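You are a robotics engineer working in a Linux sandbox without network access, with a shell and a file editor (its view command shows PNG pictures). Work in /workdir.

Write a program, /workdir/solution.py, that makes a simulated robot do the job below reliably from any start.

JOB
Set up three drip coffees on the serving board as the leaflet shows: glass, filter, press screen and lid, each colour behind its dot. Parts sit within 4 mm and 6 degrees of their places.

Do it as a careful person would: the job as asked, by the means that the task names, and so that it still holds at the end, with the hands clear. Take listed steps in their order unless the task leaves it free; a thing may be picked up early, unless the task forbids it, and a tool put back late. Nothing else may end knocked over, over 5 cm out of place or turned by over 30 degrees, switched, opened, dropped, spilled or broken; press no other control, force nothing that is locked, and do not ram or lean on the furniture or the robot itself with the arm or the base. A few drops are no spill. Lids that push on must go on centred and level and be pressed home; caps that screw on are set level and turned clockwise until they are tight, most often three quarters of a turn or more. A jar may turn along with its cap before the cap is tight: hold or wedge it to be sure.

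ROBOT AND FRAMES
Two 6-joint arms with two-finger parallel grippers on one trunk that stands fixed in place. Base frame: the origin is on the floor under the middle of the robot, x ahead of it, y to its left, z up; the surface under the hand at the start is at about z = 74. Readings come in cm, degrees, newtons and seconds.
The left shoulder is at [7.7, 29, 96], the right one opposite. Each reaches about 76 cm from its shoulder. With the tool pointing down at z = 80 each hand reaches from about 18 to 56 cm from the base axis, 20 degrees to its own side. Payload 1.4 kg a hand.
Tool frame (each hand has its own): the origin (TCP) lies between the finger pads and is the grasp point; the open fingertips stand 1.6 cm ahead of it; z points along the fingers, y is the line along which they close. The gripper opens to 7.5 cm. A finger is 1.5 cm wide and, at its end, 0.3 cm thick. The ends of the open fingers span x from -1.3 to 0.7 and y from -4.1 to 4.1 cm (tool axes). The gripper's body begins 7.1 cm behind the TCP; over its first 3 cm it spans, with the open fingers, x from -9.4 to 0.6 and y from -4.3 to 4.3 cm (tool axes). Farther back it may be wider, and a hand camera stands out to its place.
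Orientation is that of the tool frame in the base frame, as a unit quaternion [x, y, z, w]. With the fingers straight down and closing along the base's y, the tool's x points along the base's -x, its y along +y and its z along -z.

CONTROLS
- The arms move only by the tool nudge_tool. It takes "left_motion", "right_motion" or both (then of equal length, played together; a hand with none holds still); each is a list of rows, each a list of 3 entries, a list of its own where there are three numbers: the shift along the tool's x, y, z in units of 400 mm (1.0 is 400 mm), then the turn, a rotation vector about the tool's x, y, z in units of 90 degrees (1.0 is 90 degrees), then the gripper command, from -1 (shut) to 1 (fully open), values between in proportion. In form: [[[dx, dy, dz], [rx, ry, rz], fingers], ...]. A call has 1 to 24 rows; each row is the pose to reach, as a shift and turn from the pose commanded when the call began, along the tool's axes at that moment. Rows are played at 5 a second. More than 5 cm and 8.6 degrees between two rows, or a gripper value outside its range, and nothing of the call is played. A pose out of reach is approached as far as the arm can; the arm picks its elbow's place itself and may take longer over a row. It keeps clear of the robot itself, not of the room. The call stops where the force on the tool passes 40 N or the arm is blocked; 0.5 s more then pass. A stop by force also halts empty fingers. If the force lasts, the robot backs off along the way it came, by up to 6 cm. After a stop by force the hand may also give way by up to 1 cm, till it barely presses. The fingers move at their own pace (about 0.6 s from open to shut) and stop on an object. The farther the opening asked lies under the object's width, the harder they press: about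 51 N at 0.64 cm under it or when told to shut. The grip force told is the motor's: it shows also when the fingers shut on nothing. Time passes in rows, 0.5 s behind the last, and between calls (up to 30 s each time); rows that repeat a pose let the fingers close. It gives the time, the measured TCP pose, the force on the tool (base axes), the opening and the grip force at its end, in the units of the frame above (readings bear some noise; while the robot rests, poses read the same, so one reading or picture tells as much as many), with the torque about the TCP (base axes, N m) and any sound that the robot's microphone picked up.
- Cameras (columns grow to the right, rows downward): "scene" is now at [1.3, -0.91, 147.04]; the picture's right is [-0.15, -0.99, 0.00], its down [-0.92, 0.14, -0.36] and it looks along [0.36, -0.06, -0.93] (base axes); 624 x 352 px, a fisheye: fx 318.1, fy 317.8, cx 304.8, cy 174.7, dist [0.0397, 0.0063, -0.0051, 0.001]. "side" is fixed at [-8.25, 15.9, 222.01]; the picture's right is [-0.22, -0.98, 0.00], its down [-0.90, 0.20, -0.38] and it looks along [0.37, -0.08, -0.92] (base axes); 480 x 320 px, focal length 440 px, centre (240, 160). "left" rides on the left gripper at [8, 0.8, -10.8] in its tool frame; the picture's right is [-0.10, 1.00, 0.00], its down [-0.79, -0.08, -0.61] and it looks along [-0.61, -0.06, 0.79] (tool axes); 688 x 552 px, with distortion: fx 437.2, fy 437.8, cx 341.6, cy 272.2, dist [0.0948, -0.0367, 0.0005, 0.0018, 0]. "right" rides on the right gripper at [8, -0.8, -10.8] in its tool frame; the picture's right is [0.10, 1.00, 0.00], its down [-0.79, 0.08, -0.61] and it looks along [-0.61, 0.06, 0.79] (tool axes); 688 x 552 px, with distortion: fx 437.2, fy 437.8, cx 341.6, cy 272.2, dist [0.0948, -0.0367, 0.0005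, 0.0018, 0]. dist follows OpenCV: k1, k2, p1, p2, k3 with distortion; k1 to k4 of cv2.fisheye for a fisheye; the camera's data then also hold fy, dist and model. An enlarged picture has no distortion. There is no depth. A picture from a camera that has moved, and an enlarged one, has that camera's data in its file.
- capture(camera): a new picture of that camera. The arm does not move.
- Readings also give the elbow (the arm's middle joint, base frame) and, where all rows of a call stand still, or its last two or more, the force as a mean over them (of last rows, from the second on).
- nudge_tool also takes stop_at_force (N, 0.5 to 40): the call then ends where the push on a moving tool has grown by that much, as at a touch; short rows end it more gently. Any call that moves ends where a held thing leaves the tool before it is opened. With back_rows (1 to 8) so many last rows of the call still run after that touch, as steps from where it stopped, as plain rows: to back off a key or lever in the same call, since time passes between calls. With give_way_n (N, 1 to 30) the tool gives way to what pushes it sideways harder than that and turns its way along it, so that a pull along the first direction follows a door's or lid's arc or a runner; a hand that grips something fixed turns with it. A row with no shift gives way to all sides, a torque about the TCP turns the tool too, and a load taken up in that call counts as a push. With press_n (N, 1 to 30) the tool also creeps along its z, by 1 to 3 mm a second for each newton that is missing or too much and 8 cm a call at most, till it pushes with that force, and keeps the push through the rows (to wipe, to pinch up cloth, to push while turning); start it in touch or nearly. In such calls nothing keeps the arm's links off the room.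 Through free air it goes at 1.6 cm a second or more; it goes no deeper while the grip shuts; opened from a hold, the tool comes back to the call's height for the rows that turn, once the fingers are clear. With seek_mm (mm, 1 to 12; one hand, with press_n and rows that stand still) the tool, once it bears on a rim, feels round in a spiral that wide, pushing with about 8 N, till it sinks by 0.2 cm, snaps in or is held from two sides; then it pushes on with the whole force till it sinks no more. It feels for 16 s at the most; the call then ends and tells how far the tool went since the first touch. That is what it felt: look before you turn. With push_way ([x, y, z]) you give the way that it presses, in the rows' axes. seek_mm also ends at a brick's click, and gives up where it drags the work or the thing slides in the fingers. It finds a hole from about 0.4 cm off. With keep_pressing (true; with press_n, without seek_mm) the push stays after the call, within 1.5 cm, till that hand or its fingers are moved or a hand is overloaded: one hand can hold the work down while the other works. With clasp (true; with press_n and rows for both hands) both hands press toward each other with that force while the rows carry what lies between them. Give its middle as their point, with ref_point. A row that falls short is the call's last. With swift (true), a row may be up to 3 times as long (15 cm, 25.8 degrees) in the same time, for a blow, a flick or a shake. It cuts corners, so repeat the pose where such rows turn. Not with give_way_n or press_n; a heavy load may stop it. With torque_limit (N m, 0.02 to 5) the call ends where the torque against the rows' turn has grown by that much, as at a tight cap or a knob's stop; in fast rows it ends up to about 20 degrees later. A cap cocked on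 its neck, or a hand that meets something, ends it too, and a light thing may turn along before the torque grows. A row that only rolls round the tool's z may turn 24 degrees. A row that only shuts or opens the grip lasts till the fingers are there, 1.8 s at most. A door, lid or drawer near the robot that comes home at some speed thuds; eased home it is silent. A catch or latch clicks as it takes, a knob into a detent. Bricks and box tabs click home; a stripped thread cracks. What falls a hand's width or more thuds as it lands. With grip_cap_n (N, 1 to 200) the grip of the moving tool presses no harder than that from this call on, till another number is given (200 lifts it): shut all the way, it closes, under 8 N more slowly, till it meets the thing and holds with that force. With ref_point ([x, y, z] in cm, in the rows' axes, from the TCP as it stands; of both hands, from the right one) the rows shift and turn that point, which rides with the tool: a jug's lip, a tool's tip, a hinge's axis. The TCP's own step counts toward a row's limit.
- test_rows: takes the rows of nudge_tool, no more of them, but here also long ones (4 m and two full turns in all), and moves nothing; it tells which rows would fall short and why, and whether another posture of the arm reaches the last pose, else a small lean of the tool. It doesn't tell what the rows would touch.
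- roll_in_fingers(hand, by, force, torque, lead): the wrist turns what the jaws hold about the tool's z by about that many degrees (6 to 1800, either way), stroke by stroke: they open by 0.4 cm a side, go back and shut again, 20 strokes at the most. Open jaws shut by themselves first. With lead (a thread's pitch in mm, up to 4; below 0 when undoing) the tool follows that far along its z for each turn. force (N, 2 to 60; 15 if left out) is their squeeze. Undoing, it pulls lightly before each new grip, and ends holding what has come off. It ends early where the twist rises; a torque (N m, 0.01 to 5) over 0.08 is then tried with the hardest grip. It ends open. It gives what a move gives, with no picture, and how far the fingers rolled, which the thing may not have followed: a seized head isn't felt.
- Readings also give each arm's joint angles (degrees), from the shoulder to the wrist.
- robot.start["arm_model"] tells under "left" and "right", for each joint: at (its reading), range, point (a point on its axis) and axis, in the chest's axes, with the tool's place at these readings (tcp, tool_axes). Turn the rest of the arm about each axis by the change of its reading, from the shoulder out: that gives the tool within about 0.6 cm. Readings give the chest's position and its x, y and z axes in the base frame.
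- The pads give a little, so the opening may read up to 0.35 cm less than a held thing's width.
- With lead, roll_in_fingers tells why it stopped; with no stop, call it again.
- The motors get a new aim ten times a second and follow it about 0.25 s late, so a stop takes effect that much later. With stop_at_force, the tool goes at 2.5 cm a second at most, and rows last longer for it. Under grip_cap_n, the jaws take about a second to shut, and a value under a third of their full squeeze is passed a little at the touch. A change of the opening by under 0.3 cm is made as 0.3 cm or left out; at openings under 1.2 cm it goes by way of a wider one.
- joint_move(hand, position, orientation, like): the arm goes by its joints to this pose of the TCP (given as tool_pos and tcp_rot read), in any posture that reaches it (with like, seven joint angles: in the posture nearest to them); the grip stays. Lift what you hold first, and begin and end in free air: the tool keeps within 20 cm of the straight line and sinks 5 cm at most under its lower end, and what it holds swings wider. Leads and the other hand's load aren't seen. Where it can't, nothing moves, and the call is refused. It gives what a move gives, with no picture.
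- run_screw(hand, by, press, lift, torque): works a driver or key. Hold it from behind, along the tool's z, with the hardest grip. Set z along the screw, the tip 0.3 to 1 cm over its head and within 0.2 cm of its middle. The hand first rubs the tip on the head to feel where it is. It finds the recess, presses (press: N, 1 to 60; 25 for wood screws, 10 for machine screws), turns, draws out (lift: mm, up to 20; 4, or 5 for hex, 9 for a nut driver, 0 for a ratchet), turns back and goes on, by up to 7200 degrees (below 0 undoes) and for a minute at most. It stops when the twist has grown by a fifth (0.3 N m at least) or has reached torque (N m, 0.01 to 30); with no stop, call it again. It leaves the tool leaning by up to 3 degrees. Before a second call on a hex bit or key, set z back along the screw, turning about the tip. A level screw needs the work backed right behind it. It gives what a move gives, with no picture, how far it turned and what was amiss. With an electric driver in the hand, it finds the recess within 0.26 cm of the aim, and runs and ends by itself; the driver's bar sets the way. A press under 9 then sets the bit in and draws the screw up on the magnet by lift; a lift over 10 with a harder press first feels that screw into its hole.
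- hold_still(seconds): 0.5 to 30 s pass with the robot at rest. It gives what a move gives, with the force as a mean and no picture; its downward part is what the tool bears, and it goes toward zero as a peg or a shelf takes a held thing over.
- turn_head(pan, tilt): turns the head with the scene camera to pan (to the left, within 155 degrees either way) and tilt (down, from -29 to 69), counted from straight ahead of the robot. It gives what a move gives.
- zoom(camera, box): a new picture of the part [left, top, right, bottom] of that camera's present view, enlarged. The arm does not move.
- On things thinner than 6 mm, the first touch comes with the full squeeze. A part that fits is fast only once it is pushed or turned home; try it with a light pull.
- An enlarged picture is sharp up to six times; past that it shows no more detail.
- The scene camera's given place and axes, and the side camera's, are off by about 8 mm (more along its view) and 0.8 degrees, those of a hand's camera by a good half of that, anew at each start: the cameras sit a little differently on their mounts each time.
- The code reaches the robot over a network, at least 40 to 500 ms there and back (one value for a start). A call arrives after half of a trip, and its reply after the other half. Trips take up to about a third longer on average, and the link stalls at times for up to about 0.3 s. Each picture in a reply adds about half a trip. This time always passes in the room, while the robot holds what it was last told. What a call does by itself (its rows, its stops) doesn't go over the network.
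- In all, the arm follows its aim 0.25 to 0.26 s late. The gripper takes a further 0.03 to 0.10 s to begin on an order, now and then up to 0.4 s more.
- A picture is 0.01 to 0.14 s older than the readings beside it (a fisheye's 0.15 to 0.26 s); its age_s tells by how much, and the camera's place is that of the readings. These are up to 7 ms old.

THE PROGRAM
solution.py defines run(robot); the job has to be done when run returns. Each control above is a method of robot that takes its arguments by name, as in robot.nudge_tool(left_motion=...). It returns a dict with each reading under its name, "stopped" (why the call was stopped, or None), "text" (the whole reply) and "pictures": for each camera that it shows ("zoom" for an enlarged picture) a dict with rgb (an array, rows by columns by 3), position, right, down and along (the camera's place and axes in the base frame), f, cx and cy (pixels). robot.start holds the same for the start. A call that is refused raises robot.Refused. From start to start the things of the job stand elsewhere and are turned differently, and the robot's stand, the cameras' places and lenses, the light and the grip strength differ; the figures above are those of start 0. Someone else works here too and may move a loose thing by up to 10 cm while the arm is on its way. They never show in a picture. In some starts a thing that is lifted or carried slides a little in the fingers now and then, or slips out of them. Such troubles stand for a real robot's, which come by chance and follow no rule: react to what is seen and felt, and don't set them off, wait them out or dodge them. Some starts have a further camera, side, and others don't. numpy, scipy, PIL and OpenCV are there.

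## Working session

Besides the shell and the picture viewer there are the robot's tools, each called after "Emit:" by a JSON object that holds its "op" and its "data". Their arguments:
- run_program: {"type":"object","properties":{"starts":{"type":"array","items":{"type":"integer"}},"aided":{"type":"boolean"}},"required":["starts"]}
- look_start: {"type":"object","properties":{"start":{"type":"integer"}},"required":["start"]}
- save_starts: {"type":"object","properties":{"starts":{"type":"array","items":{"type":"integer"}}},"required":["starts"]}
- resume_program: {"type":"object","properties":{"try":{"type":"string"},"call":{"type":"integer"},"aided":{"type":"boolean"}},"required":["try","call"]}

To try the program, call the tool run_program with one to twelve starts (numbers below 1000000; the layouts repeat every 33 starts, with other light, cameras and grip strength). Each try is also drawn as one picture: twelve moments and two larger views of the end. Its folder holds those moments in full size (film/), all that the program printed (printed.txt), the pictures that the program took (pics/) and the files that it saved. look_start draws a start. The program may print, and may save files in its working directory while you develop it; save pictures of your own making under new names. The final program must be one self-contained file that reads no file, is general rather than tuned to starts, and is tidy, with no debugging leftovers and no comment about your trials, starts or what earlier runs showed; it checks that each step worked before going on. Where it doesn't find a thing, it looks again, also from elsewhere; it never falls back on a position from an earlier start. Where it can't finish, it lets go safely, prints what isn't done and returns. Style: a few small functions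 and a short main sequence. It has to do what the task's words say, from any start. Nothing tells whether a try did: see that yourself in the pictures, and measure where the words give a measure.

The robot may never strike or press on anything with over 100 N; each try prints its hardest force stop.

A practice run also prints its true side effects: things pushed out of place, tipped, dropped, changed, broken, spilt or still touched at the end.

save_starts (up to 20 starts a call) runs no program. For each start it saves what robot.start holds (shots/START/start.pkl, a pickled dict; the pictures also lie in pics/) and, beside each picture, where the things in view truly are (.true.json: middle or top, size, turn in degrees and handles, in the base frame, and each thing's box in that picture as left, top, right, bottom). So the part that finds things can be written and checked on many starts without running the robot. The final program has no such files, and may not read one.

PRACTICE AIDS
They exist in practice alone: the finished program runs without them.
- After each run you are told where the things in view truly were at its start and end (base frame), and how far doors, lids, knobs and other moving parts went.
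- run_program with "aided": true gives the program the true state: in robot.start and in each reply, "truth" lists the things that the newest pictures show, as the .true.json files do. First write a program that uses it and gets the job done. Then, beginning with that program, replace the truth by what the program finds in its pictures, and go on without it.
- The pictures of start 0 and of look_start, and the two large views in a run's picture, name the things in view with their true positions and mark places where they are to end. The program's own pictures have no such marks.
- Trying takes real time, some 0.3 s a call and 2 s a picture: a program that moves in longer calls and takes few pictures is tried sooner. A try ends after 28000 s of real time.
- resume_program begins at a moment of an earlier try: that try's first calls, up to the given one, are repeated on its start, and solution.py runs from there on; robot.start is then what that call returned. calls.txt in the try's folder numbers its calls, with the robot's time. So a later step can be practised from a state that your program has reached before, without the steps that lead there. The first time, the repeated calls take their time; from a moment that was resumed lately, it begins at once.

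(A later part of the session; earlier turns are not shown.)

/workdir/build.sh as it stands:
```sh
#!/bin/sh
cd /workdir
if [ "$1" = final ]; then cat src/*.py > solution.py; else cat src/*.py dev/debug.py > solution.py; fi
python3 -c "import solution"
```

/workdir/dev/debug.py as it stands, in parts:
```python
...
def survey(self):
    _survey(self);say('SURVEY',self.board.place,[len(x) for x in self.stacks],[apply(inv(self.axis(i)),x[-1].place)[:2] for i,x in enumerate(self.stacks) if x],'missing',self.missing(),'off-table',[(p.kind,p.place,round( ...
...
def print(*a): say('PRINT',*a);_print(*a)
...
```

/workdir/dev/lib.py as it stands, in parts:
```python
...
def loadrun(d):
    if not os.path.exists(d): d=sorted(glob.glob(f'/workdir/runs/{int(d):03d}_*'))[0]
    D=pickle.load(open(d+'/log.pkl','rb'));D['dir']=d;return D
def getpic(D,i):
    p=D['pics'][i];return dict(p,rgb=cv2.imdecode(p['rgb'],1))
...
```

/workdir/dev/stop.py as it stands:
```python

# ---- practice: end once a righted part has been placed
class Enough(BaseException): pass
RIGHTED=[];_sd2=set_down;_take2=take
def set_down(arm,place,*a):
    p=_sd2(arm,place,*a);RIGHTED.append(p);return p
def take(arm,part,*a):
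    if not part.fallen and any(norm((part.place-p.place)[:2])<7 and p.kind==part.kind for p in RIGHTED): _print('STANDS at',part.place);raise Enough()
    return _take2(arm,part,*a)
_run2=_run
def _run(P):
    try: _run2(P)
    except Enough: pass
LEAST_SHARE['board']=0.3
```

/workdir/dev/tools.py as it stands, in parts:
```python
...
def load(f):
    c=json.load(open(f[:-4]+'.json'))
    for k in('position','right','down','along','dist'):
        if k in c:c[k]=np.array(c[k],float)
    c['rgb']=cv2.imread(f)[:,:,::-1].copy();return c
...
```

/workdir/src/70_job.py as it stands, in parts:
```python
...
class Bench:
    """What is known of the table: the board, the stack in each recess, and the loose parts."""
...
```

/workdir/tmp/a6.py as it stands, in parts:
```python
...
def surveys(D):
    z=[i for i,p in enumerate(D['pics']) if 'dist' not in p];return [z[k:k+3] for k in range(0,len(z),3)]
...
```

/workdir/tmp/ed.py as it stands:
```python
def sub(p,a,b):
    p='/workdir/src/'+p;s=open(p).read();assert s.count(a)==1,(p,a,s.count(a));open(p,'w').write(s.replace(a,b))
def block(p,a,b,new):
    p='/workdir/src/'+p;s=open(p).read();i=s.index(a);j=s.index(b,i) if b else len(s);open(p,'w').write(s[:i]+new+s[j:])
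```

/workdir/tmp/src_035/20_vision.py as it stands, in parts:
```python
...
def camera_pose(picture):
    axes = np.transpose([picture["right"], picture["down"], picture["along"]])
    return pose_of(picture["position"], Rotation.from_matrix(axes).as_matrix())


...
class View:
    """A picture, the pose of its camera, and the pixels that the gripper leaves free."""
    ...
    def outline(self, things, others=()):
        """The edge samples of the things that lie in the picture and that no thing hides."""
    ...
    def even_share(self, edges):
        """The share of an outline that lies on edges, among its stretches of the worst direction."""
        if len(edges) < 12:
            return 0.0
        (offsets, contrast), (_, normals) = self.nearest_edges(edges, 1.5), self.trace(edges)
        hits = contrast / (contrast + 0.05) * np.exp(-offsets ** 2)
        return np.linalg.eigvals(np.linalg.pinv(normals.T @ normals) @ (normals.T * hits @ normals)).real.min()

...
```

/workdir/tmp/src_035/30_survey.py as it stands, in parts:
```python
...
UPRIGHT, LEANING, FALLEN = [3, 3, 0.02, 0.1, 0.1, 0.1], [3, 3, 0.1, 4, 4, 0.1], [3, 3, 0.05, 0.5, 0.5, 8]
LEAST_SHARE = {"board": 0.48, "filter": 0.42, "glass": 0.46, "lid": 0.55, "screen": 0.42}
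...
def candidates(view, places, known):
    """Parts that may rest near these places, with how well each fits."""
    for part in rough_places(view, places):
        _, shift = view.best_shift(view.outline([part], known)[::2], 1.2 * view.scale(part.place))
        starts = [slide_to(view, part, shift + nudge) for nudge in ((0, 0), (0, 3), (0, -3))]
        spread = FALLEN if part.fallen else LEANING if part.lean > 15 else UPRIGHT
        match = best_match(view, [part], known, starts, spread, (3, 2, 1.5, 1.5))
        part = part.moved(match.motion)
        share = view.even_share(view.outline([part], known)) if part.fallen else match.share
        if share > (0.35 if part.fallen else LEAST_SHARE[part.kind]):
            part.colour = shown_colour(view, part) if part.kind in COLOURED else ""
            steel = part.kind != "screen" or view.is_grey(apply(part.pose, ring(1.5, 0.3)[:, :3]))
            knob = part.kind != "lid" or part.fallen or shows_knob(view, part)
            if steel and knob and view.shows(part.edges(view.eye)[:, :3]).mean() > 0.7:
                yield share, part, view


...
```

View /workdir/tmp/m.png

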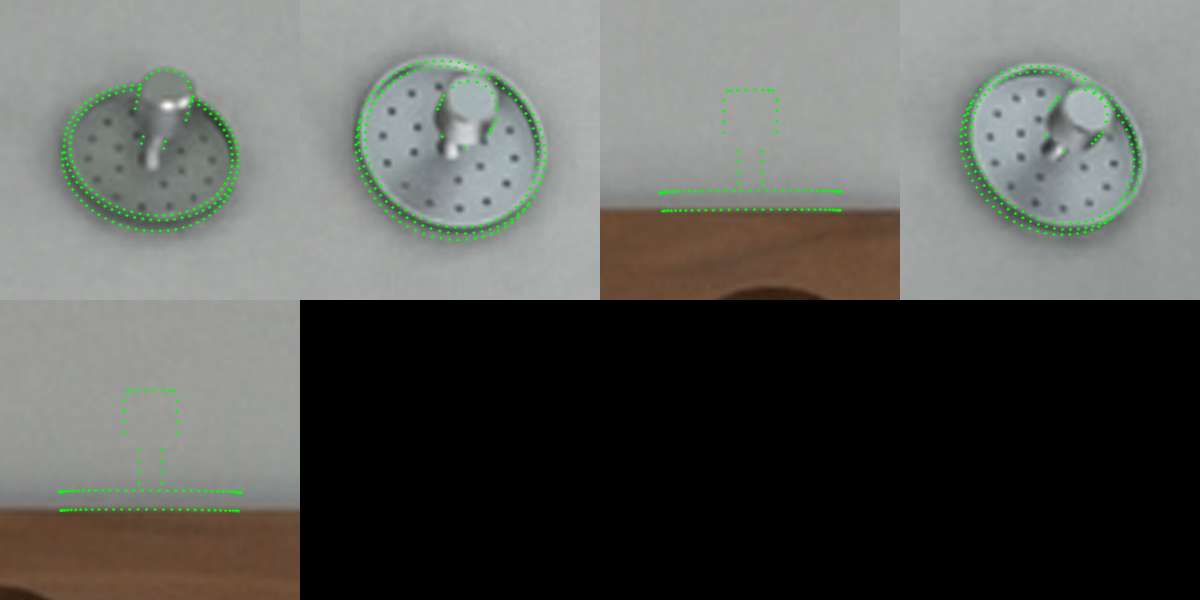

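```bash
cd /workdir; python3 - <<'E'
exec(open('tmp/ed.py').read())
sub('30_survey.py','''        share = view.even_share(view.outline([part], known)) if part.fallen else match.share
        if share > (0.35 if part.fallen else LEAST_SHARE[part.kind]):''','''        share = match.share if spread is UPRIGHT else view.even_share(view.outline([part], known))
        if share > (LEAST_SHARE[part.kind] if spread is UPRIGHT else 0.33):''')
E
cat > tmp/c3.py <<'E'
exec(open('/workdir/tmp/a6.py').read().split('def one')[0])
def one(a):
    global C
    d,calls=a;D=loadrun('runs/'+d);SS=surveys(D);o=[]
    B=Bench(types.SimpleNamespace(start=pickle.load(open(f'shots/0/start.pkl','rb'))))
    for k,S in enumerate(SS):
        P=[getpic(D,i) for i in S]
        if k and not any(abs(P[0]['call']-c)<4 for c in calls): continue
        B.head.views=lambda *a:[View(p,camera_pose(p)@B.head.mount) for p in P];C=[]
        LEAST_SHARE['board']=0.3
        B.survey();seen=[]
        for s,p,v in sorted(C,key=lambda o:-o[0]):
            if p.lean>15 and all(norm(p.middle-q)>1 for q in seen): seen.append(p.middle);o.append(f"{d} {P[0]['call']} {p.kind} {s:.2f} {p.middle} {p.lean:.0f} {'USED' if p in B.loose else ''}")
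    return '\n'.join(o)
_c=candidates
def candidates(*a):
    for o in _c(*a): C.append(o);yield o
for o in Pool(2).imap(one,[('019_start2',[]),('019_start3',[234,273]),('019_start8',[237,259]),('019_start9',[181,278,311]),('024_start27',list(range(225,260,5))),('024_start13',list(range(200,300,12))),('024_start10',list(range(200,300,12)))]):print(o)
E
time python3 tmp/c3.py
```

```text
019_start3 9 lid 0.55 [36.51 16.34 76.53] 47 
019_start3 234 screen 0.55 [ 52.71 -16.74  76.75] 36 USED
019_start3 234 lid 0.48 [54.62 -8.06 76.84] 55 
019_start3 273 screen 0.56 [ 52.19 -16.49  76.76] 36 USED
019_start3 273 screen 0.33 [ 48.4  -15.82  76.66] 61 
019_start8 9 screen 0.38 [ 52.84 -20.11  76.47] 32 
019_start8 237 screen 0.54 [ 51.17 -15.14  76.7 ] 41 USED
019_start8 259 screen 0.57 [ 51.52 -15.18  76.37] 39 USED
019_start9 9 screen 0.44 [ 53.47 -29.73  76.51] 29 
019_start9 9 screen 0.43 [56.05 13.32 76.5 ] 29 
019_start9 9 screen 0.39 [ 46.57 -31.98  76.49] 30 
019_start9 9 lid 0.38 [61.46 -5.8  76.89] 53 
019_start9 9 lid 0.37 [57.08 14.59 76.38] 29 
019_start9 9 lid 0.36 [51.7  12.81 76.34] 32 
019_start9 9 lid 0.35 [61.35  2.52 76.6 ] 43 
019_start9 181 screen 0.61 [ 47.11 -26.17  76.69] 42 USED
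019_start9 181 screen 0.44 [ 46.63 -25.21  76.67] 61 
019_start9 181 lid 0.42 [61.47 -5.81 76.96] 52 
019_start9 181 screen 0.41 [ 53.49 -30.07  76.47] 32 
019_start9 181 lid 0.40 [ 62.76 -20.61  76.93] 52 
019_start9 181 screen 0.34 [61.78 -4.44 76.83] 52 
019_start9 278 screen 0.59 [ 47.3  -26.29  76.36] 41 USED
019_start9 278 screen 0.48 [ 46.78 -25.53  76.84] 48 
019_start9 278 lid 0.41 [61.4  -5.83 76.9 ] 52 
019_start9 278 lid 0.40 [ 62.87 -20.62  76.95] 52 
019_start9 278 lid 0.40 [61.48 -4.7  76.95] 51 
019_start9 311 screen 0.60 [ 47.07 -26.18  76.36] 41 USED
019_start9 311 lid 0.44 [61.09 -4.62 76.92] 52 
019_start9 311 screen 0.40 [ 46.38 -25.12  76.65] 61 
019_start9 311 lid 0.39 [ 62.53 -19.41  76.95] 52 
024_start27 9 lid 0.51 [44.2  15.98 76.8 ] 59 
024_start27 9 lid 0.43 [65.11 -4.65 76.46] 49 
024_start27 9 screen 0.41 [ 54.89 -25.92  76.51] 30 
024_start27 9 lid 0.41 [64.3  -5.78 76.95] 50 
024_start27 9 lid 0.39 [ 65.67 -19.47  76.5 ] 47 
024_start27 9 lid 0.34 [62.27 18.94 76.29] 35 
024_start27 231 screen 0.49 [ 45.98 -12.19  76.66] 60 USED
024_start27 231 screen 0.42 [ 53.46 -22.02  76.47] 32 
024_start27 231 screen 0.35 [ 54.75 -20.86  76.71] 57 
024_start13 8 screen 0.37 [ 50.34 -29.19  76.68] 43 
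024_start13 8 screen 0.37 [ 44.01 -29.72  76.49] 30 
024_start13 8 screen 0.36 [ 58.56 -22.16  76.5 ] 30 
024_start13 214 lid 0.46 [ 54.44 -24.91  76.33] 26 
024_start13 214 lid 0.44 [ 54.28 -23.44  76.71] 57 
024_start10 9 screen 0.43 [ 35.55 -23.4   76.48] 31 
024_start10 9 screen 0.36 [ 48.2  -28.3   76.51] 29 
024_start10 224 screen 0.39 [ 42.49 -13.74  76.48] 31 
024_start10 224 screen 0.38 [ 41.5  -13.69  76.69] 58 
024_start10 224 screen 0.35 [ 47.79 -27.93  76.5 ] 29 
024_start10 239 screen 0.42 [ 43.75 -11.43  76.78] 54 
024_start10 239 screen 0.37 [ 48.22 -28.46  76.51] 28 
real	1m37.321s
user	3m0.905s
sys	0m0.475s
```

```bash
cd /workdir; python3 - <<'E'
exec(open('tmp/ed.py').read())
sub('30_survey.py','''        if share > (LEAST_SHARE[part.kind] if spread is UPRIGHT else 0.33):''','''        if share > (0.35 if part.fallen else LEAST_SHARE[part.kind]):''')
E
./build.sh; cat dev/stop.py >> solution.py; python3 -c "import solution"
```

```text
(no output)
```

Emit:
{"op": "resume_program", "data": {"try": "025_start6", "call": 54}}

```text
start 6: the program ran to its end; ended at 367 s after 98 calls; force stops 0; side effects: none; picture: runs/041_start6/film.png
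truly, at the start (base frame, cm): coffee glass middle [36.2, 12.2, 77.8], turned -109.0 degrees; coffee filter middle [39.4, 35.6, 76.9], turned -99.0 degrees; press screen middle [36.6, -11.5, 75.6], turned -119.0 degrees; filter lid middle [34.5, -46.2, 75.4], turned -122.0 degrees; coffee glass middle [50.4, 18.5, 77.8], turned 142.0 degrees; coffee filter middle [58.6, 30.3, 76.9], turned -22.0 degrees; press screen middle [62.2, -29.3, 75.6], turned -75.0 degrees; filter lid middle [45.3, -37.8, 75.4], turned -100.0 degrees; coffee glass middle [34.0, 22.1, 77.8], turned -56.0 degrees; coffee filter middle [53.4, 44.5, 76.9], turned -121.0 degrees; press screen middle [44.4, -23.8, 75.6], turned -126.0 degrees; filter lid middle [53.7, -48.8, 75.4], turned -127.0 degrees; serving board middle [48.7, -3.0, 75.1], turned -90.0 degrees
truly, at the end (base frame, cm): coffee glass middle [34.0, 7.9, 77.8], turned -99.0 degrees; coffee filter middle [39.4, 35.6, 76.9], turned -99.0 degrees; press screen middle [36.6, -11.5, 75.6], turned -119.0 degrees; filter lid middle [34.5, -46.2, 75.4], turned -122.0 degrees; coffee glass middle [49.6, -3.2, 79.0], turned 115.0 degrees; coffee filter middle [58.6, 30.3, 76.9], turned -22.0 degrees; press screen middle [62.2, -29.3, 75.6], turned -75.0 degrees; filter lid middle [45.3, -37.8, 75.4], turned -100.0 degrees; coffee glass middle [49.8, -13.5, 79.0], turned -90.0 degrees; coffee filter middle [53.4, 44.5, 76.9], turned -121.0 degrees; press screen middle [44.4, -23.8, 75.6], turned -126.0 degrees; filter lid middle [53.7, -48.8, 75.4], turned -127.0 degrees
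Looking again: no glass is found within reach.
STANDS at [33.56  8.01 73.99]
calls 98 pics 30 cpu 69
```

Emit:
{"op": "resume_program", "data": {"try": "025_start10", "call": 21}}

```text
start 10: the program ran to its end; ended at 278 s after 94 calls; force stops 0; side effects: none; picture: runs/042_start10/film.png
truly, at the start (base frame, cm): coffee glass middle [41.9, 14.6, 77.8], turned 135.0 degrees; coffee filter middle [33.1, 29.1, 76.9], turned -94.0 degrees; press screen middle [37.0, -23.6, 75.6], turned -81.0 degrees; filter lid middle [45.1, -47.6, 75.4], turned -71.0 degrees; coffee glass middle [57.5, 12.8, 77.8], turned -170.0 degrees; coffee filter middle [55.1, 23.9, 76.9], turned -180.0 degrees; press screen middle [49.4, -28.5, 75.6], turned 125.0 degrees; filter lid middle [62.1, -41.6, 75.4], turned -126.0 degrees; coffee glass middle [45.7, 24.6, 77.8], turned -86.0 degrees; coffee filter middle [67.7, 30.9, 76.9], turned -83.0 degrees; press screen middle [32.3, -36.4, 75.6], turned 160.0 degrees; filter lid middle [63.3, -53.8, 75.4], turned -110.0 degrees; serving board middle [48.7, -8.0, 75.1], turned -90.0 degrees
truly, at the end (base frame, cm): coffee glass middle [33.9, -2.0, 77.8], turned 8.0 degrees; coffee filter middle [33.1, 29.1, 76.9], turned -94.0 degrees; press screen middle [37.0, -23.6, 75.6], turned -81.0 degrees; filter lid middle [45.1, -47.6, 75.4], turned -71.0 degrees; coffee glass middle [49.7, -18.3, 79.0], turned 149.0 degrees; coffee filter middle [55.1, 23.9, 76.9], turned -180.0 degrees; press screen middle [49.4, -28.5, 75.6], turned 125.0 degrees; filter lid middle [62.1, -41.6, 75.4], turned -126.0 degrees; coffee glass middle [49.7, -7.8, 79.0], turned -119.0 degrees; coffee filter middle [67.7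, 30.9, 76.9], turned -83.0 degrees; press screen middle [32.3, -36.4, 75.6], turned 160.0 degrees; filter lid middle [63.3, -53.8, 75.4], turned -110.0 degrees
Looking again: no glass is found within reach.
STANDS at [33.43 -2.11 73.99]
calls 94 pics 30 cpu 72
```

Emit:
{"op": "resume_program", "data": {"try": "025_start11", "call": 48}}

```text
start 11: the program ran to its end; ended at 392 s after 119 calls; force stops 0; side effects: none; picture: runs/043_start11/film.png
truly, at the start (base frame, cm): coffee glass middle [46.4, 24.0, 77.8], turned -102.0 degrees; coffee filter middle [34.0, 46.2, 76.9], turned -66.0 degrees; press screen middle [32.8, -11.8, 75.6], turned -76.0 degrees; filter lid middle [42.3, -42.5, 75.4], turned 0.0 degrees; coffee glass middle [59.8, 21.3, 77.8], turned -76.0 degrees; coffee filter middle [59.2, 33.0, 76.9], turned -59.0 degrees; press screen middle [46.3, -21.8, 75.6], turned 67.0 degrees; filter lid middle [55.1, -23.7, 75.4], turned 108.0 degrees; coffee glass middle [45.2, 32.7, 77.8], turned -84.0 degrees; coffee filter middle [52.1, 47.1, 76.9], turned -62.0 degrees; press screen middle [42.0, -31.7, 75.6], turned -54.0 degrees; filter lid middle [53.8, -39.6, 75.4], turned -97.0 degrees; serving board middle [48.7, 2.0, 75.1], turned -90.0 degrees; leaflet middle [73.3, -9.2, 87.3], turned -94.0 degrees
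truly, at the end (base frame, cm): coffee glass middle [49.7, -8.7, 79.0], turned -63.0 degrees; coffee filter middle [34.0, 46.2, 76.9], turned -66.0 degrees; press screen middle [32.8, -11.8, 75.6], turned -76.0 degrees; filter lid middle [42.3, -42.5, 75.4], turned 0.0 degrees; coffee glass middle [33.4, 7.4, 77.8], turned 126.0 degrees; coffee filter middle [59.2, 33.0, 76.9], turned -59.0 degrees; press screen middle [46.3, -21.8, 75.6], turned 67.0 degrees; filter lid middle [55.1, -23.7, 75.4], turned 108.0 degrees; coffee glass middle [49.8, 1.9, 79.0], turned -118.0 degrees; coffee filter middle [52.1, 47.1, 76.9], turned -62.0 degrees; press screen middle [42.0, -31.7, 75.6], turned -54.0 degrees; filter lid middle [53.8, -39.6, 75.4], turned -97.0 degrees
Looking again: no glass is found within reach.
STANDS at [34.37  7.41 73.99]
calls 119 pics 37 cpu 113
```

Emit:
{"op": "resume_program", "data": {"try": "025_start0", "call": 113}}

```text
start 0: the program ran to its end; ended at 465 s after 110 calls; force stops 0; side effects: none; picture: runs/044_start0/film.png
truly, at the start (base frame, cm): coffee glass middle [36.7, 24.5, 77.8], turned -119.0 degrees; coffee filter middle [35.4, 45.9, 76.9], turned -73.0 degrees; press screen middle [36.7, -19.1, 75.6], turned -100.0 degrees; filter lid middle [35.6, -41.8, 75.4], turned -109.0 degrees; coffee glass middle [51.3, 23.3, 77.8], turned -103.0 degrees; coffee filter middle [48.8, 34.5, 76.9], turned 29.0 degrees; press screen middle [52.2, -19.3, 75.6], turned -115.0 degrees; filter lid middle [47.3, -28.7, 75.4], turned -28.0 degrees; coffee glass middle [38.0, 35.3, 77.8], turned -88.0 degrees; coffee filter middle [62.2, 49.6, 76.9], turned -113.0 degrees; press screen middle [37.4,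 -29.6, 75.6], turned -26.0 degrees; filter lid middle [47.8, -46.4, 75.4], turned -99.0 degrees; serving board middle [48.7, 2.0, 75.1], turned -90.0 degrees
truly, at the end (base frame, cm): coffee glass middle [49.8, -8.6, 79.0], turned -149.0 degrees; coffee filter middle [49.6, 12.4, 85.0], turned -122.0 degrees; press screen middle [36.7, -19.1, 75.6], turned -100.0 degrees; filter lid middle [35.6, -41.8, 75.4], turned -109.0 degrees; coffee glass middle [49.8, 12.4, 79.0], turned -116.0 degrees; coffee filter middle [49.8, 2.0, 85.0], turned -6.0 degrees; press screen middle [52.2, -19.3, 75.6], turned -115.0 degrees; filter lid middle [47.3, -28.7, 75.4], turned -28.0 degrees; coffee glass middle [49.9, 2.0, 79.0], turned -129.0 degrees; coffee filter middle [33.3, 13.4, 76.9], turned -115.0 degrees; press screen middle [37.4, -29.6, 75.6], turned -26.0 degrees; filter lid middle [47.8, -46.4, 75.4], turned -99.0 degrees; serving board middle [48.7, 2.0, 75.1], turned -90.0 degrees; leaflet middle [79.6, -5.4, 87.3], turned -73.0 degrees
Looking again: no filter is found within reach.
STANDS at [34.22 13.07 74.  ]
calls 110 pics 37 cpu 89
```

```bash
cd /workdir; cp -r src tmp/src_044; ./build.sh; tail -3 solution.py | cut -c1-100
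```

```text
_examine=examine
def examine(arm,part,*a):
    b=(part.lean,bearing(part.pose[:3,2]));_examine(arm,part,*a);say('EXAMINE',part.kind,'%.0f to %.
```

Emit:
{"op": "run_program", "data": {"starts": [71,73,74,75,76,79,80,82,83,93,96,97]}}

```text
start 71: the program ran to its end; ended at 608 s after 316 calls; force stops 0; side effects: none; picture: runs/045_start71/film.png
truly, at the start (base frame, cm): coffee glass middle [40.2, 15.8, 77.8], turned -125.0 degrees; coffee filter middle [38.9, 50.8, 76.9], turned -64.0 degrees; press screen middle [49.0, -13.7, 75.6], turned 84.0 degrees; filter lid middle [51.3, -40.5, 75.4], turned -99.0 degrees; coffee glass middle [65.0, 28.7, 77.8], turned -84.0 degrees; coffee filter middle [55.0, 41.4, 76.9], turned -101.0 degrees; press screen middle [65.1, -17.6, 75.6], turned -91.0 degrees; filter lid middle [67.8, -27.8, 75.4], turned -93.0 degrees; coffee glass middle [53.6, 31.0, 77.8], turned -100.0 degrees; coffee filter middle [72.6, 48.5, 76.9], turned -27.0 degrees; press screen middle [40.3, -24.0, 75.6], turned -89.0 degrees; filter lid middle [50.8, -28.7, 75.4], turned 10.0 degrees
truly, at the end (base frame, cm): coffee glass middle [54.7, -3.5, 79.0], turned -152.0 degrees; coffee filter middle [54.6, 17.4, 85.0], turned -112.0 degrees; press screen middle [54.7, 17.6, 86.1], turned 102.0 degrees; filter lid middle [54.6, 17.3, 88.7], turned -5.0 degrees; coffee glass middle [54.7, 17.4, 79.0], turned -103.0 degrees; coffee filter middle [54.7, 7.0, 85.0], turned -140.0 degrees; press screen middle [54.7, -3.4, 86.1], turned -75.0 degrees; filter lid middle [54.6, 7.1, 88.7], turned -46.0 degrees; coffee glass middle [54.8, 6.9, 79.0], turned -125.0 degrees; coffee filter middle [54.6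, -3.4, 85.0], turned -108.0 degrees; press screen middle [54.6, 7.1, 86.1], turned -58.0 degrees; filter lid middle [54.5, -3.4, 88.7], turned 37.0 degrees
Looking again: the glass is not where it was.
calls 316 pics 104 cpu 120

start 73: the program ran to its end; ended at 462 s after 313 calls; force stops 0; side effects: none; picture: runs/045_start73/film.png
truly, at the start (base frame, cm): coffee glass middle [40.0, 25.2, 77.8], turned -179.0 degrees; coffee filter middle [46.2, 33.9, 76.9], turned -86.0 degrees; press screen middle [38.9, -19.0, 75.6], turned 177.0 degrees; filter lid middle [32.1, -32.5, 75.4], turned -78.0 degrees; coffee glass middle [53.7, 23.6, 77.8], turned -93.0 degrees; coffee filter middle [64.9, 34.2, 76.9], turned -83.0 degrees; press screen middle [61.2, -21.3, 75.6], turned -123.0 degrees; filter lid middle [51.4, -29.9, 75.4], turned -92.0 degrees; coffee glass middle [34.6, 37.4, 77.8], turned 79.0 degrees; coffee filter middle [59.6, 48.8, 76.9], turned -113.0 degrees; press screen middle [53.5, -18.5, 75.6], turned -88.0 degrees; filter lid middle [49.0, -42.1, 75.4], turned -150.0 degrees; serving board middle [48.7, 2.0, 75.1], turned -90.0 degrees; leaflet middle [71.9, 5.5, 87.3], turned -92.0 degrees
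truly, at the end (base frame, cm): coffee glass middle [49.6, 1.9, 79.0], turned 157.0 degrees; coffee filter middle [49.8, 12.5, 85.0], turned -112.0 degrees; press screen middle [49.8, 12.7, 86.1], turned -148.0 degrees; filter lid middle [49.8, 12.6, 88.7], turned -4.0 degrees; coffee glass middle [49.8, 12.4, 79.0], turned -107.0 degrees; coffee filter middle [49.6, 2.0, 85.0], turned -131.0 degrees; press screen middle [49.6, 2.1, 86.1], turned -96.0 degrees; filter lid middle [49.6, 2.1, 88.7], turned -56.0 degrees; coffee glass middle [49.6, -8.5, 79.0], turned 23.0 degrees; coffee filter middle [49.6, -8.6, 85.0], turned -173.0 degrees; press screen middle [49.8, -8.6, 86.1], turned -77.0 degrees; filter lid middle [49.7, -8.6, 88.7], turned -109.0 degrees
calls 313 pics 95 cpu 94

start 74: the program ran to its end; ended at 523 s after 283 calls; force stops 0; side effects: none; picture: runs/045_start74/film.png
truly, at the start (base frame, cm): coffee glass middle [32.9, 16.0, 77.8], turned -114.0 degrees; coffee filter middle [42.5, 37.8, 76.9], turned -53.0 degrees; press screen middle [37.3, -20.7, 75.6], turned -67.0 degrees; filter lid middle [46.6, -37.7, 75.4], turned -91.0 degrees; coffee glass middle [53.8, 23.9, 77.8], turned -63.0 degrees; coffee filter middle [54.5, 34.3, 76.9], turned 179.0 degrees; press screen middle [53.8, -20.7, 75.6], turned 53.0 degrees; filter lid middle [55.3, -30.1, 75.4], turned -89.0 degrees; coffee glass middle [39.7, 25.8, 77.8], turned -111.0 degrees; coffee filter middle [70.7, 37.7, 76.9], turned -28.0 degrees; press screen middle [40.5, -28.8, 75.6], turned -57.0 degrees; filter lid middle [52.4, -46.1, 75.4], turned -119.0 degrees; serving board middle [48.7, 2.0, 75.1], turned -90.0 degrees
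truly, at the end (base frame, cm): coffee glass middle [49.6, -8.5, 79.0], turned -145.0 degrees; coffee filter middle [49.6, 12.5, 85.0], turned -87.0 degrees; press screen middle [49.7, 12.5, 86.1], turned -35.0 degrees; filter lid middle [49.7, 12.5, 88.7], turned -35.0 degrees; coffee glass middle [49.7, 12.5, 79.0], turned -77.0 degrees; coffee filter middle [49.7, 2.0, 85.0], turned 145.0 degrees; press screen middle [49.7, -8.6, 86.1], turned 69.0 degrees; filter lid middle [49.6, 2.0, 88.7], turned -52.0 degrees; coffee glass middle [49.7, 1.9, 79.0], turned -140.0 degrees; coffee filter middle [49.7, -8.5, 85.0], turned -40.0 degrees; press screen middle [49.6, 2.0, 86.1], turned -24.0 degrees; filter lid middle [49.7, -8.6, 88.7], turned -80.0 degrees
calls 283 pics 91 cpu 89

start 75: the program ran to its end; ended at 565 s after 329 calls; force stops 0; side effects: none; picture: runs/045_start75/film.png
truly, at the start (base frame, cm): coffee glass middle [35.2, 14.5, 77.8], turned -115.0 degrees; coffee filter middle [39.7, 34.6, 76.9], turned -91.0 degrees; press screen middle [47.1, -32.3, 75.6], turned -92.0 degrees; filter lid middle [35.7, -47.7, 75.4], turned -103.0 degrees; coffee glass middle [62.0, 13.3, 77.8], turned -94.0 degrees; coffee filter middle [46.3, 22.2, 76.9], turned -91.0 degrees; press screen middle [54.6, -29.8, 75.6], turned -71.0 degrees; filter lid middle [43.9, -41.8, 75.4], turned -87.0 degrees; coffee glass middle [52.5, 13.2, 77.8], turned -101.0 degrees; coffee filter middle [51.1, 40.6, 76.9], turned -116.0 degrees; press screen middle [34.7, -36.5, 75.6], turned -56.0 degrees; filter lid middle [48.7, -56.5, 75.4], turned 48.0 degrees; serving board middle [48.7, -8.0, 75.1], turned -90.0 degrees
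truly, at the end (base frame, cm): coffee glass middle [49.7, -18.4, 79.0], turned -154.0 degrees; coffee filter middle [49.3, 2.7, 85.0], turned -132.0 degrees; press screen middle [49.3, 2.7, 86.1], turned -56.0 degrees; filter lid middle [49.4, 2.6, 88.7], turned -34.0 degrees; coffee glass middle [49.2, 2.7, 79.0], turned -108.0 degrees; coffee filter middle [49.5, -7.8, 85.0], turned -122.0 degrees; press screen middle [49.6, -7.7, 86.1], turned -45.0 degrees; filter lid middle [49.6, -7.8, 88.7], turned -45.0 degrees; coffee glass middle [49.4, -8.0, 79.0], turned -124.0 degrees; coffee filter middle [49.7, -18.3, 85.0], turned 154.0 degrees; press screen middle [49.7, -18.3, 86.1], turned -29.0 degrees; filter lid middle [49.7, -18.4, 88.7], turned 95.0 degrees
Looking again: the board is not where it was.
calls 329 pics 105 cpu 120

start 76: the program ran to its end; ended at 545 s after 312 calls; force stops 0; side effects: none; picture: runs/045_start76/film.png
truly, at the start (base frame, cm): coffee glass middle [41.9, 14.6, 77.8], turned 135.0 degrees; coffee filter middle [33.1, 29.1, 76.9], turned -94.0 degrees; press screen middle [37.0, -23.6, 75.6], turned -81.0 degrees; filter lid middle [45.1, -47.6, 75.4], turned -71.0 degrees; coffee glass middle [57.5, 12.8, 77.8], turned -170.0 degrees; coffee filter middle [55.1, 23.9, 76.9], turned -180.0 degrees; press screen middle [49.4, -28.5, 75.6], turned 125.0 degrees; filter lid middle [62.1, -41.6, 75.4], turned -126.0 degrees; coffee glass middle [45.7, 24.6, 77.8], turned -86.0 degrees; coffee filter middle [67.7, 30.9, 76.9], turned -83.0 degrees; press screen middle [32.3, -36.4, 75.6], turned 160.0 degrees; filter lid middle [63.3, -53.8, 75.4], turned -110.0 degrees; serving board middle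 [48.7, -8.0, 75.1], turned -90.0 degrees
truly, at the end (base frame, cm): coffee glass middle [49.6, -18.5, 79.0], turned 100.0 degrees; coffee filter middle [49.7, 2.4, 85.0], turned -124.0 degrees; press screen middle [49.6, 2.4, 86.1], turned -55.0 degrees; filter lid middle [49.6, 2.4, 88.7], turned -8.0 degrees; coffee glass middle [49.5, 2.4, 79.0], turned 176.0 degrees; coffee filter middle [49.6, -8.0, 85.0], turned 145.0 degrees; filter lid middle [49.6, -7.9, 88.7], turned -87.0 degrees; coffee glass middle [49.7, -8.0, 79.0], turned -118.0 degrees; coffee filter middle [49.6, -18.6, 85.0], turned -169.0 degrees; press screen middle [49.5, -7.9, 86.1], turned -159.0 degrees; filter lid middle [49.6, -18.6, 88.7], turned -72.0 degrees
Looking again: the filter is not where it was.
calls 312 pics 101 cpu 113

start 79: the program ran to its end; ended at 571 s after 316 calls; force stops 0; side effects: none; picture: runs/045_start79/film.png
truly, at the start (base frame, cm): coffee glass middle [42.5, 15.2, 77.8], turned -106.0 degrees; coffee filter middle [35.4, 38.6, 76.9], turned 21.0 degrees; press screen middle [43.7, -31.7, 75.6], turned -83.0 degrees; filter lid middle [32.7, -43.3, 75.4], turned -95.0 degrees; coffee glass middle [55.4, 13.8, 77.8], turned -73.0 degrees; coffee filter middle [65.5, 23.9, 76.9], turned -70.0 degrees; press screen middle [59.6, -24.4, 75.6], turned 176.0 degrees; filter lid middle [49.1, -40.8, 75.4], turned -65.0 degrees; coffee glass middle [39.7, 23.5, 77.8], turned -94.0 degrees; coffee filter middle [61.9, 35.6, 76.9], turned -74.0 degrees; press screen middle [50.9, -31.2, 75.6], turned -110.0 degrees; filter lid middle [66.8, -46.3, 75.4], turned -90.0 degrees; serving board middle [48.7, -8.0, 75.1], turned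 -90.0 degrees
truly, at the end (base frame, cm): coffee glass middle [49.6, -18.5, 79.0], turned -156.0 degrees; coffee filter middle [49.5, 2.6, 85.0], turned -27.0 degrees; press screen middle [49.7, -8.1, 86.1], turned -52.0 degrees; filter lid middle [49.5, 2.5, 88.7], turned -30.0 degrees; coffee glass middle [49.5, 2.6, 79.0], turned -87.0 degrees; coffee filter middle [49.6, -8.0, 85.0], turned -105.0 degrees; press screen middle [49.7, -18.4, 86.1], turned 137.0 degrees; filter lid middle [49.6, -8.1, 88.7], turned -23.0 degrees; coffee glass middle [49.7, -8.0, 79.0], turned -122.0 degrees; coffee filter middle [49.6, -18.5, 85.0], turned -160.0 degrees; press screen middle [49.6, 2.7, 86.1], turned -71.0 degrees; filter lid middle [49.6, -18.5, 88.7], turned -61.0 degrees
calls 316 pics 97 cpu 109

start 80: the program ran to its end; ended at 508 s after 293 calls; force stops 0; side effects: none; picture: runs/045_start80/film.png
truly, at the start (base frame, cm): coffee glass middle [31.0, 12.1, 77.8], turned -6.0 degrees; coffee filter middle [36.7, 35.7, 76.9], turned -51.0 degrees; press screen middle [41.2, -31.4, 75.6], turned -90.0 degrees; filter lid middle [45.5, -40.0, 75.4], turned -108.0 degrees; coffee glass middle [56.8, 14.7, 77.8], turned -68.0 degrees; coffee filter middle [52.1, 26.1, 76.9], turned -100.0 degrees; press screen middle [58.7, -28.6, 75.6], turned -72.0 degrees; filter lid middle [67.8, -32.8, 75.4], turned -86.0 degrees; coffee glass middle [38.7, 21.5, 77.8], turned -58.0 degrees; coffee filter middle [65.6, 31.4, 76.9], turned -94.0 degrees; press screen middle [48.7, -29.7, 75.6], turned -83.0 degrees; filter lid middle [48.7, -54.9, 75.4], turned -56.0 degrees; serving board middle [48.7, -8.0, 75.1], turned -90.0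 degrees
truly, at the end (base frame, cm): coffee glass middle [49.8, -18.5, 79.0], turned -53.0 degrees; coffee filter middle [49.7, 2.5, 85.0], turned -95.0 degrees; press screen middle [49.8, 2.5, 86.1], turned -47.0 degrees; filter lid middle [49.6, 2.5, 88.7], turned -55.0 degrees; coffee glass middle [49.8, 2.6, 79.0], turned -84.0 degrees; coffee filter middle [49.8, -8.0, 85.0], turned -138.0 degrees; press screen middle [49.7, -8.0, 86.1], turned -46.0 degrees; filter lid middle [49.7, -8.0, 88.7], turned -53.0 degrees; coffee glass middle [49.9, -7.9, 79.0], turned -84.0 degrees; coffee filter middle [49.7, -18.5, 85.0], turned -173.0 degrees; press screen middle [49.7, -18.5, 86.1], turned -64.0 degrees; filter lid middle [49.7, -18.4, 88.7], turned -8.0 degrees
calls 293 pics 96 cpu 100

start 82: the program ran to its end; ended at 563 s after 317 calls; force stops 0; side effects: none; picture: runs/045_start82/film.png
truly, at the start (base frame, cm): coffee glass middle [39.2, 15.0, 77.8], turned -74.0 degrees; coffee filter middle [33.7, 28.0, 76.9], turned -107.0 degrees; press screen middle [46.0, -31.9, 75.6], turned -72.0 degrees; filter lid middle [42.3, -50.1, 75.4], turned -89.0 degrees; coffee glass middle [54.4, 14.4, 77.8], turned -116.0 degrees; coffee filter middle [66.4, 18.8, 76.9], turned -64.0 degrees; press screen middle [61.0, -18.6, 75.6], turned -56.0 degrees; filter lid middle [51.3, -40.1, 75.4], turned -107.0 degrees; coffee glass middle [45.4, 24.7, 77.8], turned -65.0 degrees; coffee filter middle [66.8, 35.8, 76.9], turned 46.0 degrees; press screen middle [34.4, -31.2, 75.6], turned -69.0 degrees; filter lid middle [53.7, -55.1, 75.4], turned -111.0 degrees; serving board middle [48.7, -8.0, 75.1], turned -90.0 degrees
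truly, at the end (base frame, cm): coffee glass middle [49.8, -18.5, 79.0], turned -110.0 degrees; coffee filter middle [49.7, 2.4, 85.0], turned -136.0 degrees; press screen middle [49.8, 2.6, 86.1], turned -32.0 degrees; filter lid middle [49.8, 2.5, 88.7], turned -17.0 degrees; coffee glass middle [49.8, 2.4, 79.0], turned -132.0 degrees; coffee filter middle [49.7, -8.0, 85.0], turned -96.0 degrees; press screen middle [49.7, -18.5, 86.1], turned -77.0 degrees; filter lid middle [49.8, -7.9, 88.7], turned -68.0 degrees; coffee glass middle [49.7, -8.1, 79.0], turned -98.0 degrees; coffee filter middle [49.8, -18.6, 85.0], turned -6.0 degrees; press screen middle [49.8, -7.8, 86.1], turned -40.0 degrees; filter lid middle [49.7, -18.5, 88.7], turned -68.0 degrees
Looking again: the glass is not where it was.
calls 317 pics 103 cpu 117

start 83: the program ran to its end; ended at 535 s after 314 calls; force stops 0; side effects: none; picture: runs/045_start83/film.png
truly, at the start (base frame, cm): coffee glass middle [39.7, 16.0, 77.8], turned -29.0 degrees; coffee filter middle [39.2, 43.3, 76.9], turned -89.0 degrees; press screen middle [36.7, -3.1, 75.6], turned -94.0 degrees; filter lid middle [46.7, -29.0, 75.4], turned -107.0 degrees; coffee glass middle [49.5, 28.5, 77.8], turned -87.0 degrees; coffee filter middle [70.6, 37.4, 76.9], turned -111.0 degrees; press screen middle [49.2, -14.3, 75.6], turned -68.0 degrees; filter lid middle [64.9, -27.1, 75.4], turned -72.0 degrees; coffee glass middle [50.7, 38.2, 77.8], turned -94.0 degrees; coffee filter middle [68.9, 53.2, 76.9], turned -120.0 degrees; press screen middle [58.4, -16.3, 75.6], turned -62.0 degrees; filter lid middle [67.8, -37.3, 75.4], turned -63.0 degrees
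truly, at the end (base frame, cm): coffee glass middle [54.6, -3.6, 79.0], turned -55.0 degrees; coffee filter middle [54.8, 17.7, 85.0], turned -126.0 degrees; press screen middle [54.8, 17.5, 86.1], turned -61.0 degrees; filter lid middle [54.7, 17.7, 88.7], turned -29.0 degrees; coffee glass middle [54.7, 6.9, 79.0], turned -114.0 degrees; coffee filter middle [54.7, 7.0, 85.0], turned -142.0 degrees; press screen middle [54.7, 7.0, 86.1], turned -59.0 degrees; filter lid middle [54.7, 7.0, 88.7], turned -26.0 degrees; coffee glass middle [54.8, 17.6, 79.0], turned -118.0 degrees; coffee filter middle [54.7, -3.4, 85.0], turned 156.0 degrees; press screen middle [54.7, -3.3, 86.1], turned -49.0 degrees; filter lid middle [54.7, -3.3, 88.7], turned -27.0 degrees
calls 314 pics 101 cpu 106

start 93: the program ran to its end; ended at 564 s after 313 calls; force stops 0; side effects: none; picture: runs/045_start93/film.png
truly, at the start (base frame, cm): coffee glass middle [41.9, 15.0, 77.8], turned -83.0 degrees; coffee filter middle [39.7, 39.6, 76.9], turned -141.0 degrees; press screen middle [43.4, -23.2, 75.6], turned -173.0 degrees; filter lid middle [44.3, -43.1, 75.4], turned -92.0 degrees; coffee glass middle [62.1, 18.9, 77.8], turned -101.0 degrees; coffee filter middle [59.0, 29.3, 76.9], turned -79.0 degrees; press screen middle [55.8, -26.0, 75.6], turned -103.0 degrees; filter lid middle [56.7, -35.7, 75.4], turned -106.0 degrees; coffee glass middle [43.1, 26.9, 77.8], turned 149.0 degrees; coffee filter middle [54.9, 48.0, 76.9], turned 28.0 degrees; press screen middle [41.2, -34.9, 75.6], turned -57.0 degrees; filter lid middle [70.2, -46.5, 75.4], turned -72.0 degrees; serving board middle [53.7, -3.0, 75.1], turned -90.0 degrees
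truly, at the end (base frame, cm): coffee glass middle [54.7, -13.7, 79.0], turned -114.0 degrees; coffee filter middle [54.7, 7.5, 85.0], turned 177.0 degrees; press screen middle [54.7, -13.4, 86.1], turned -165.0 degrees; filter lid middle [54.5, 7.6, 88.7], turned -36.0 degrees; coffee glass middle [54.6, 7.4, 79.0], turned -115.0 degrees; coffee filter middle [54.6, -3.1, 85.0], turned -112.0 degrees; press screen middle [54.7, -3.1, 86.1], turned -78.0 degrees; filter lid middle [54.7, -3.0, 88.7], turned -71.0 degrees; coffee glass middle [54.6, -3.2, 79.0], turned 123.0 degrees; coffee filter middle [54.7, -13.6, 85.0], turned -68.0 degrees; press screen middle [54.8, 7.6, 86.1], turned -13.0 degrees; filter lid middle [54.7, -13.4, 88.7], turned -38.0 degrees
calls 313 pics 96 cpu 104

start 96: the program ran to its end; ended at 533 s after 317 calls; force stops 0; side effects: none; picture: runs/045_start96/film.png
truly, at the start (base frame, cm): coffee glass middle [37.2, 12.0, 77.8], turned -94.0 degrees; coffee filter middle [39.9, 33.2, 76.9], turned -119.0 degrees; press screen middle [41.7, -25.5, 75.6], turned -109.0 degrees; filter lid middle [38.7, -40.5, 75.4], turned -83.0 degrees; coffee glass middle [61.1, 18.7, 77.8], turned -80.0 degrees; coffee filter middle [65.3, 28.9, 76.9], turned -106.0 degrees; press screen middle [54.3, -24.9, 75.6], turned -92.0 degrees; filter lid middle [66.2, -33.3, 75.4], turned -16.0 degrees; coffee glass middle [38.9, 20.5, 77.8], turned -92.0 degrees; coffee filter middle [58.2, 46.3, 76.9], turned -63.0 degrees; press screen middle [49.6, -31.7, 75.6], turned 165.0 degrees; filter lid middle [52.1, -49.7, 75.4], turned -55.0 degrees; serving board middle [53.7, -3.0, 75.1], turned -90.0 degrees
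truly, at the end (base frame, cm): coffee glass middle [54.8, -13.6, 79.0], turned -125.0 degrees; coffee filter middle [54.7, 7.5, 85.0], turned -149.0 degrees; press screen middle [54.7, -3.0, 86.1], turned -84.0 degrees; filter lid middle [54.8, 7.7, 88.7], turned -28.0 degrees; coffee glass middle [54.6, 7.4, 79.0], turned -98.0 degrees; coffee filter middle [54.6, -3.0, 85.0], turned -139.0 degrees; press screen middle [54.6, -13.4, 86.1], turned -79.0 degrees; filter lid middle [54.6, -3.0, 88.7], turned 19.0 degrees; coffee glass middle [54.7, -3.0, 79.0], turned -110.0 degrees; coffee filter middle [54.7, -13.5, 85.0], turned -158.0 degrees; press screen middle [54.8, 7.6, 86.1], turned -152.0 degrees; filter lid middle [54.7, -13.4, 88.7], turned -13.0 degrees
Looking again: the left arm did not get there (stopped in row 5 (left hand): the held thing left the tool; the commanded pose is now the measured one).
calls 317 pics 101 cpu 110

start 97: the program ran to its end; ended at 535 s after 318 calls; force stops 0; side effects: none; picture: runs/045_start97/film.png
truly, at the start (base frame, cm): coffee glass middle [36.4, 16.1, 77.8], turned -81.0 degrees; coffee filter middle [37.6, 33.3, 76.9], turned 142.0 degrees; press screen middle [35.2, -24.2, 75.6], turned -106.0 degrees; filter lid middle [45.8, -39.1, 75.4], turned -83.0 degrees; coffee glass middle [52.4, 13.6, 77.8], turned -147.0 degrees; coffee filter middle [58.5, 24.8, 76.9], turned -94.0 degrees; press screen middle [58.2, -28.8, 75.6], turned -83.0 degrees; filter lid middle [59.7, -43.3, 75.4], turned -96.0 degrees; coffee glass middle [46.6, 22.6, 77.8], turned -96.0 degrees; coffee filter middle [58.4, 36.2, 76.9], turned 47.0 degrees; press screen middle [33.3, -34.5, 75.6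], turned -64.0 degrees; filter lid middle [69.4, -52.0, 75.4], turned 50.0 degrees; serving board middle [48.7, -8.0, 75.1], turned -90.0 degrees
truly, at the end (base frame, cm): coffee glass middle [49.8, -18.5, 79.0], turned -124.0 degrees; coffee filter middle [49.6, 2.5, 85.0], turned 103.0 degrees; press screen middle [49.7, 2.6, 86.1], turned -79.0 degrees; filter lid middle [49.7, 2.6, 88.7], turned -31.0 degrees; coffee glass middle [49.7, -8.1, 79.0], turned -171.0 degrees; coffee filter middle [49.8, -8.0, 85.0], turned -128.0 degrees; press screen middle [49.7, -18.6, 86.1], turned -69.0 degrees; filter lid middle [49.9, -8.0, 88.7], turned -55.0 degrees; coffee glass middle [49.7, 2.5, 79.0], turned -118.0 degrees; coffee filter middle [49.7, -18.5, 85.0], turned -39.0 degrees; press screen middle [49.7, -7.8, 86.1], turned -28.0 degrees; filter lid middle [49.7, -18.5, 88.7], turned 85.0 degrees
calls 318 pics 100 cpu 109
```

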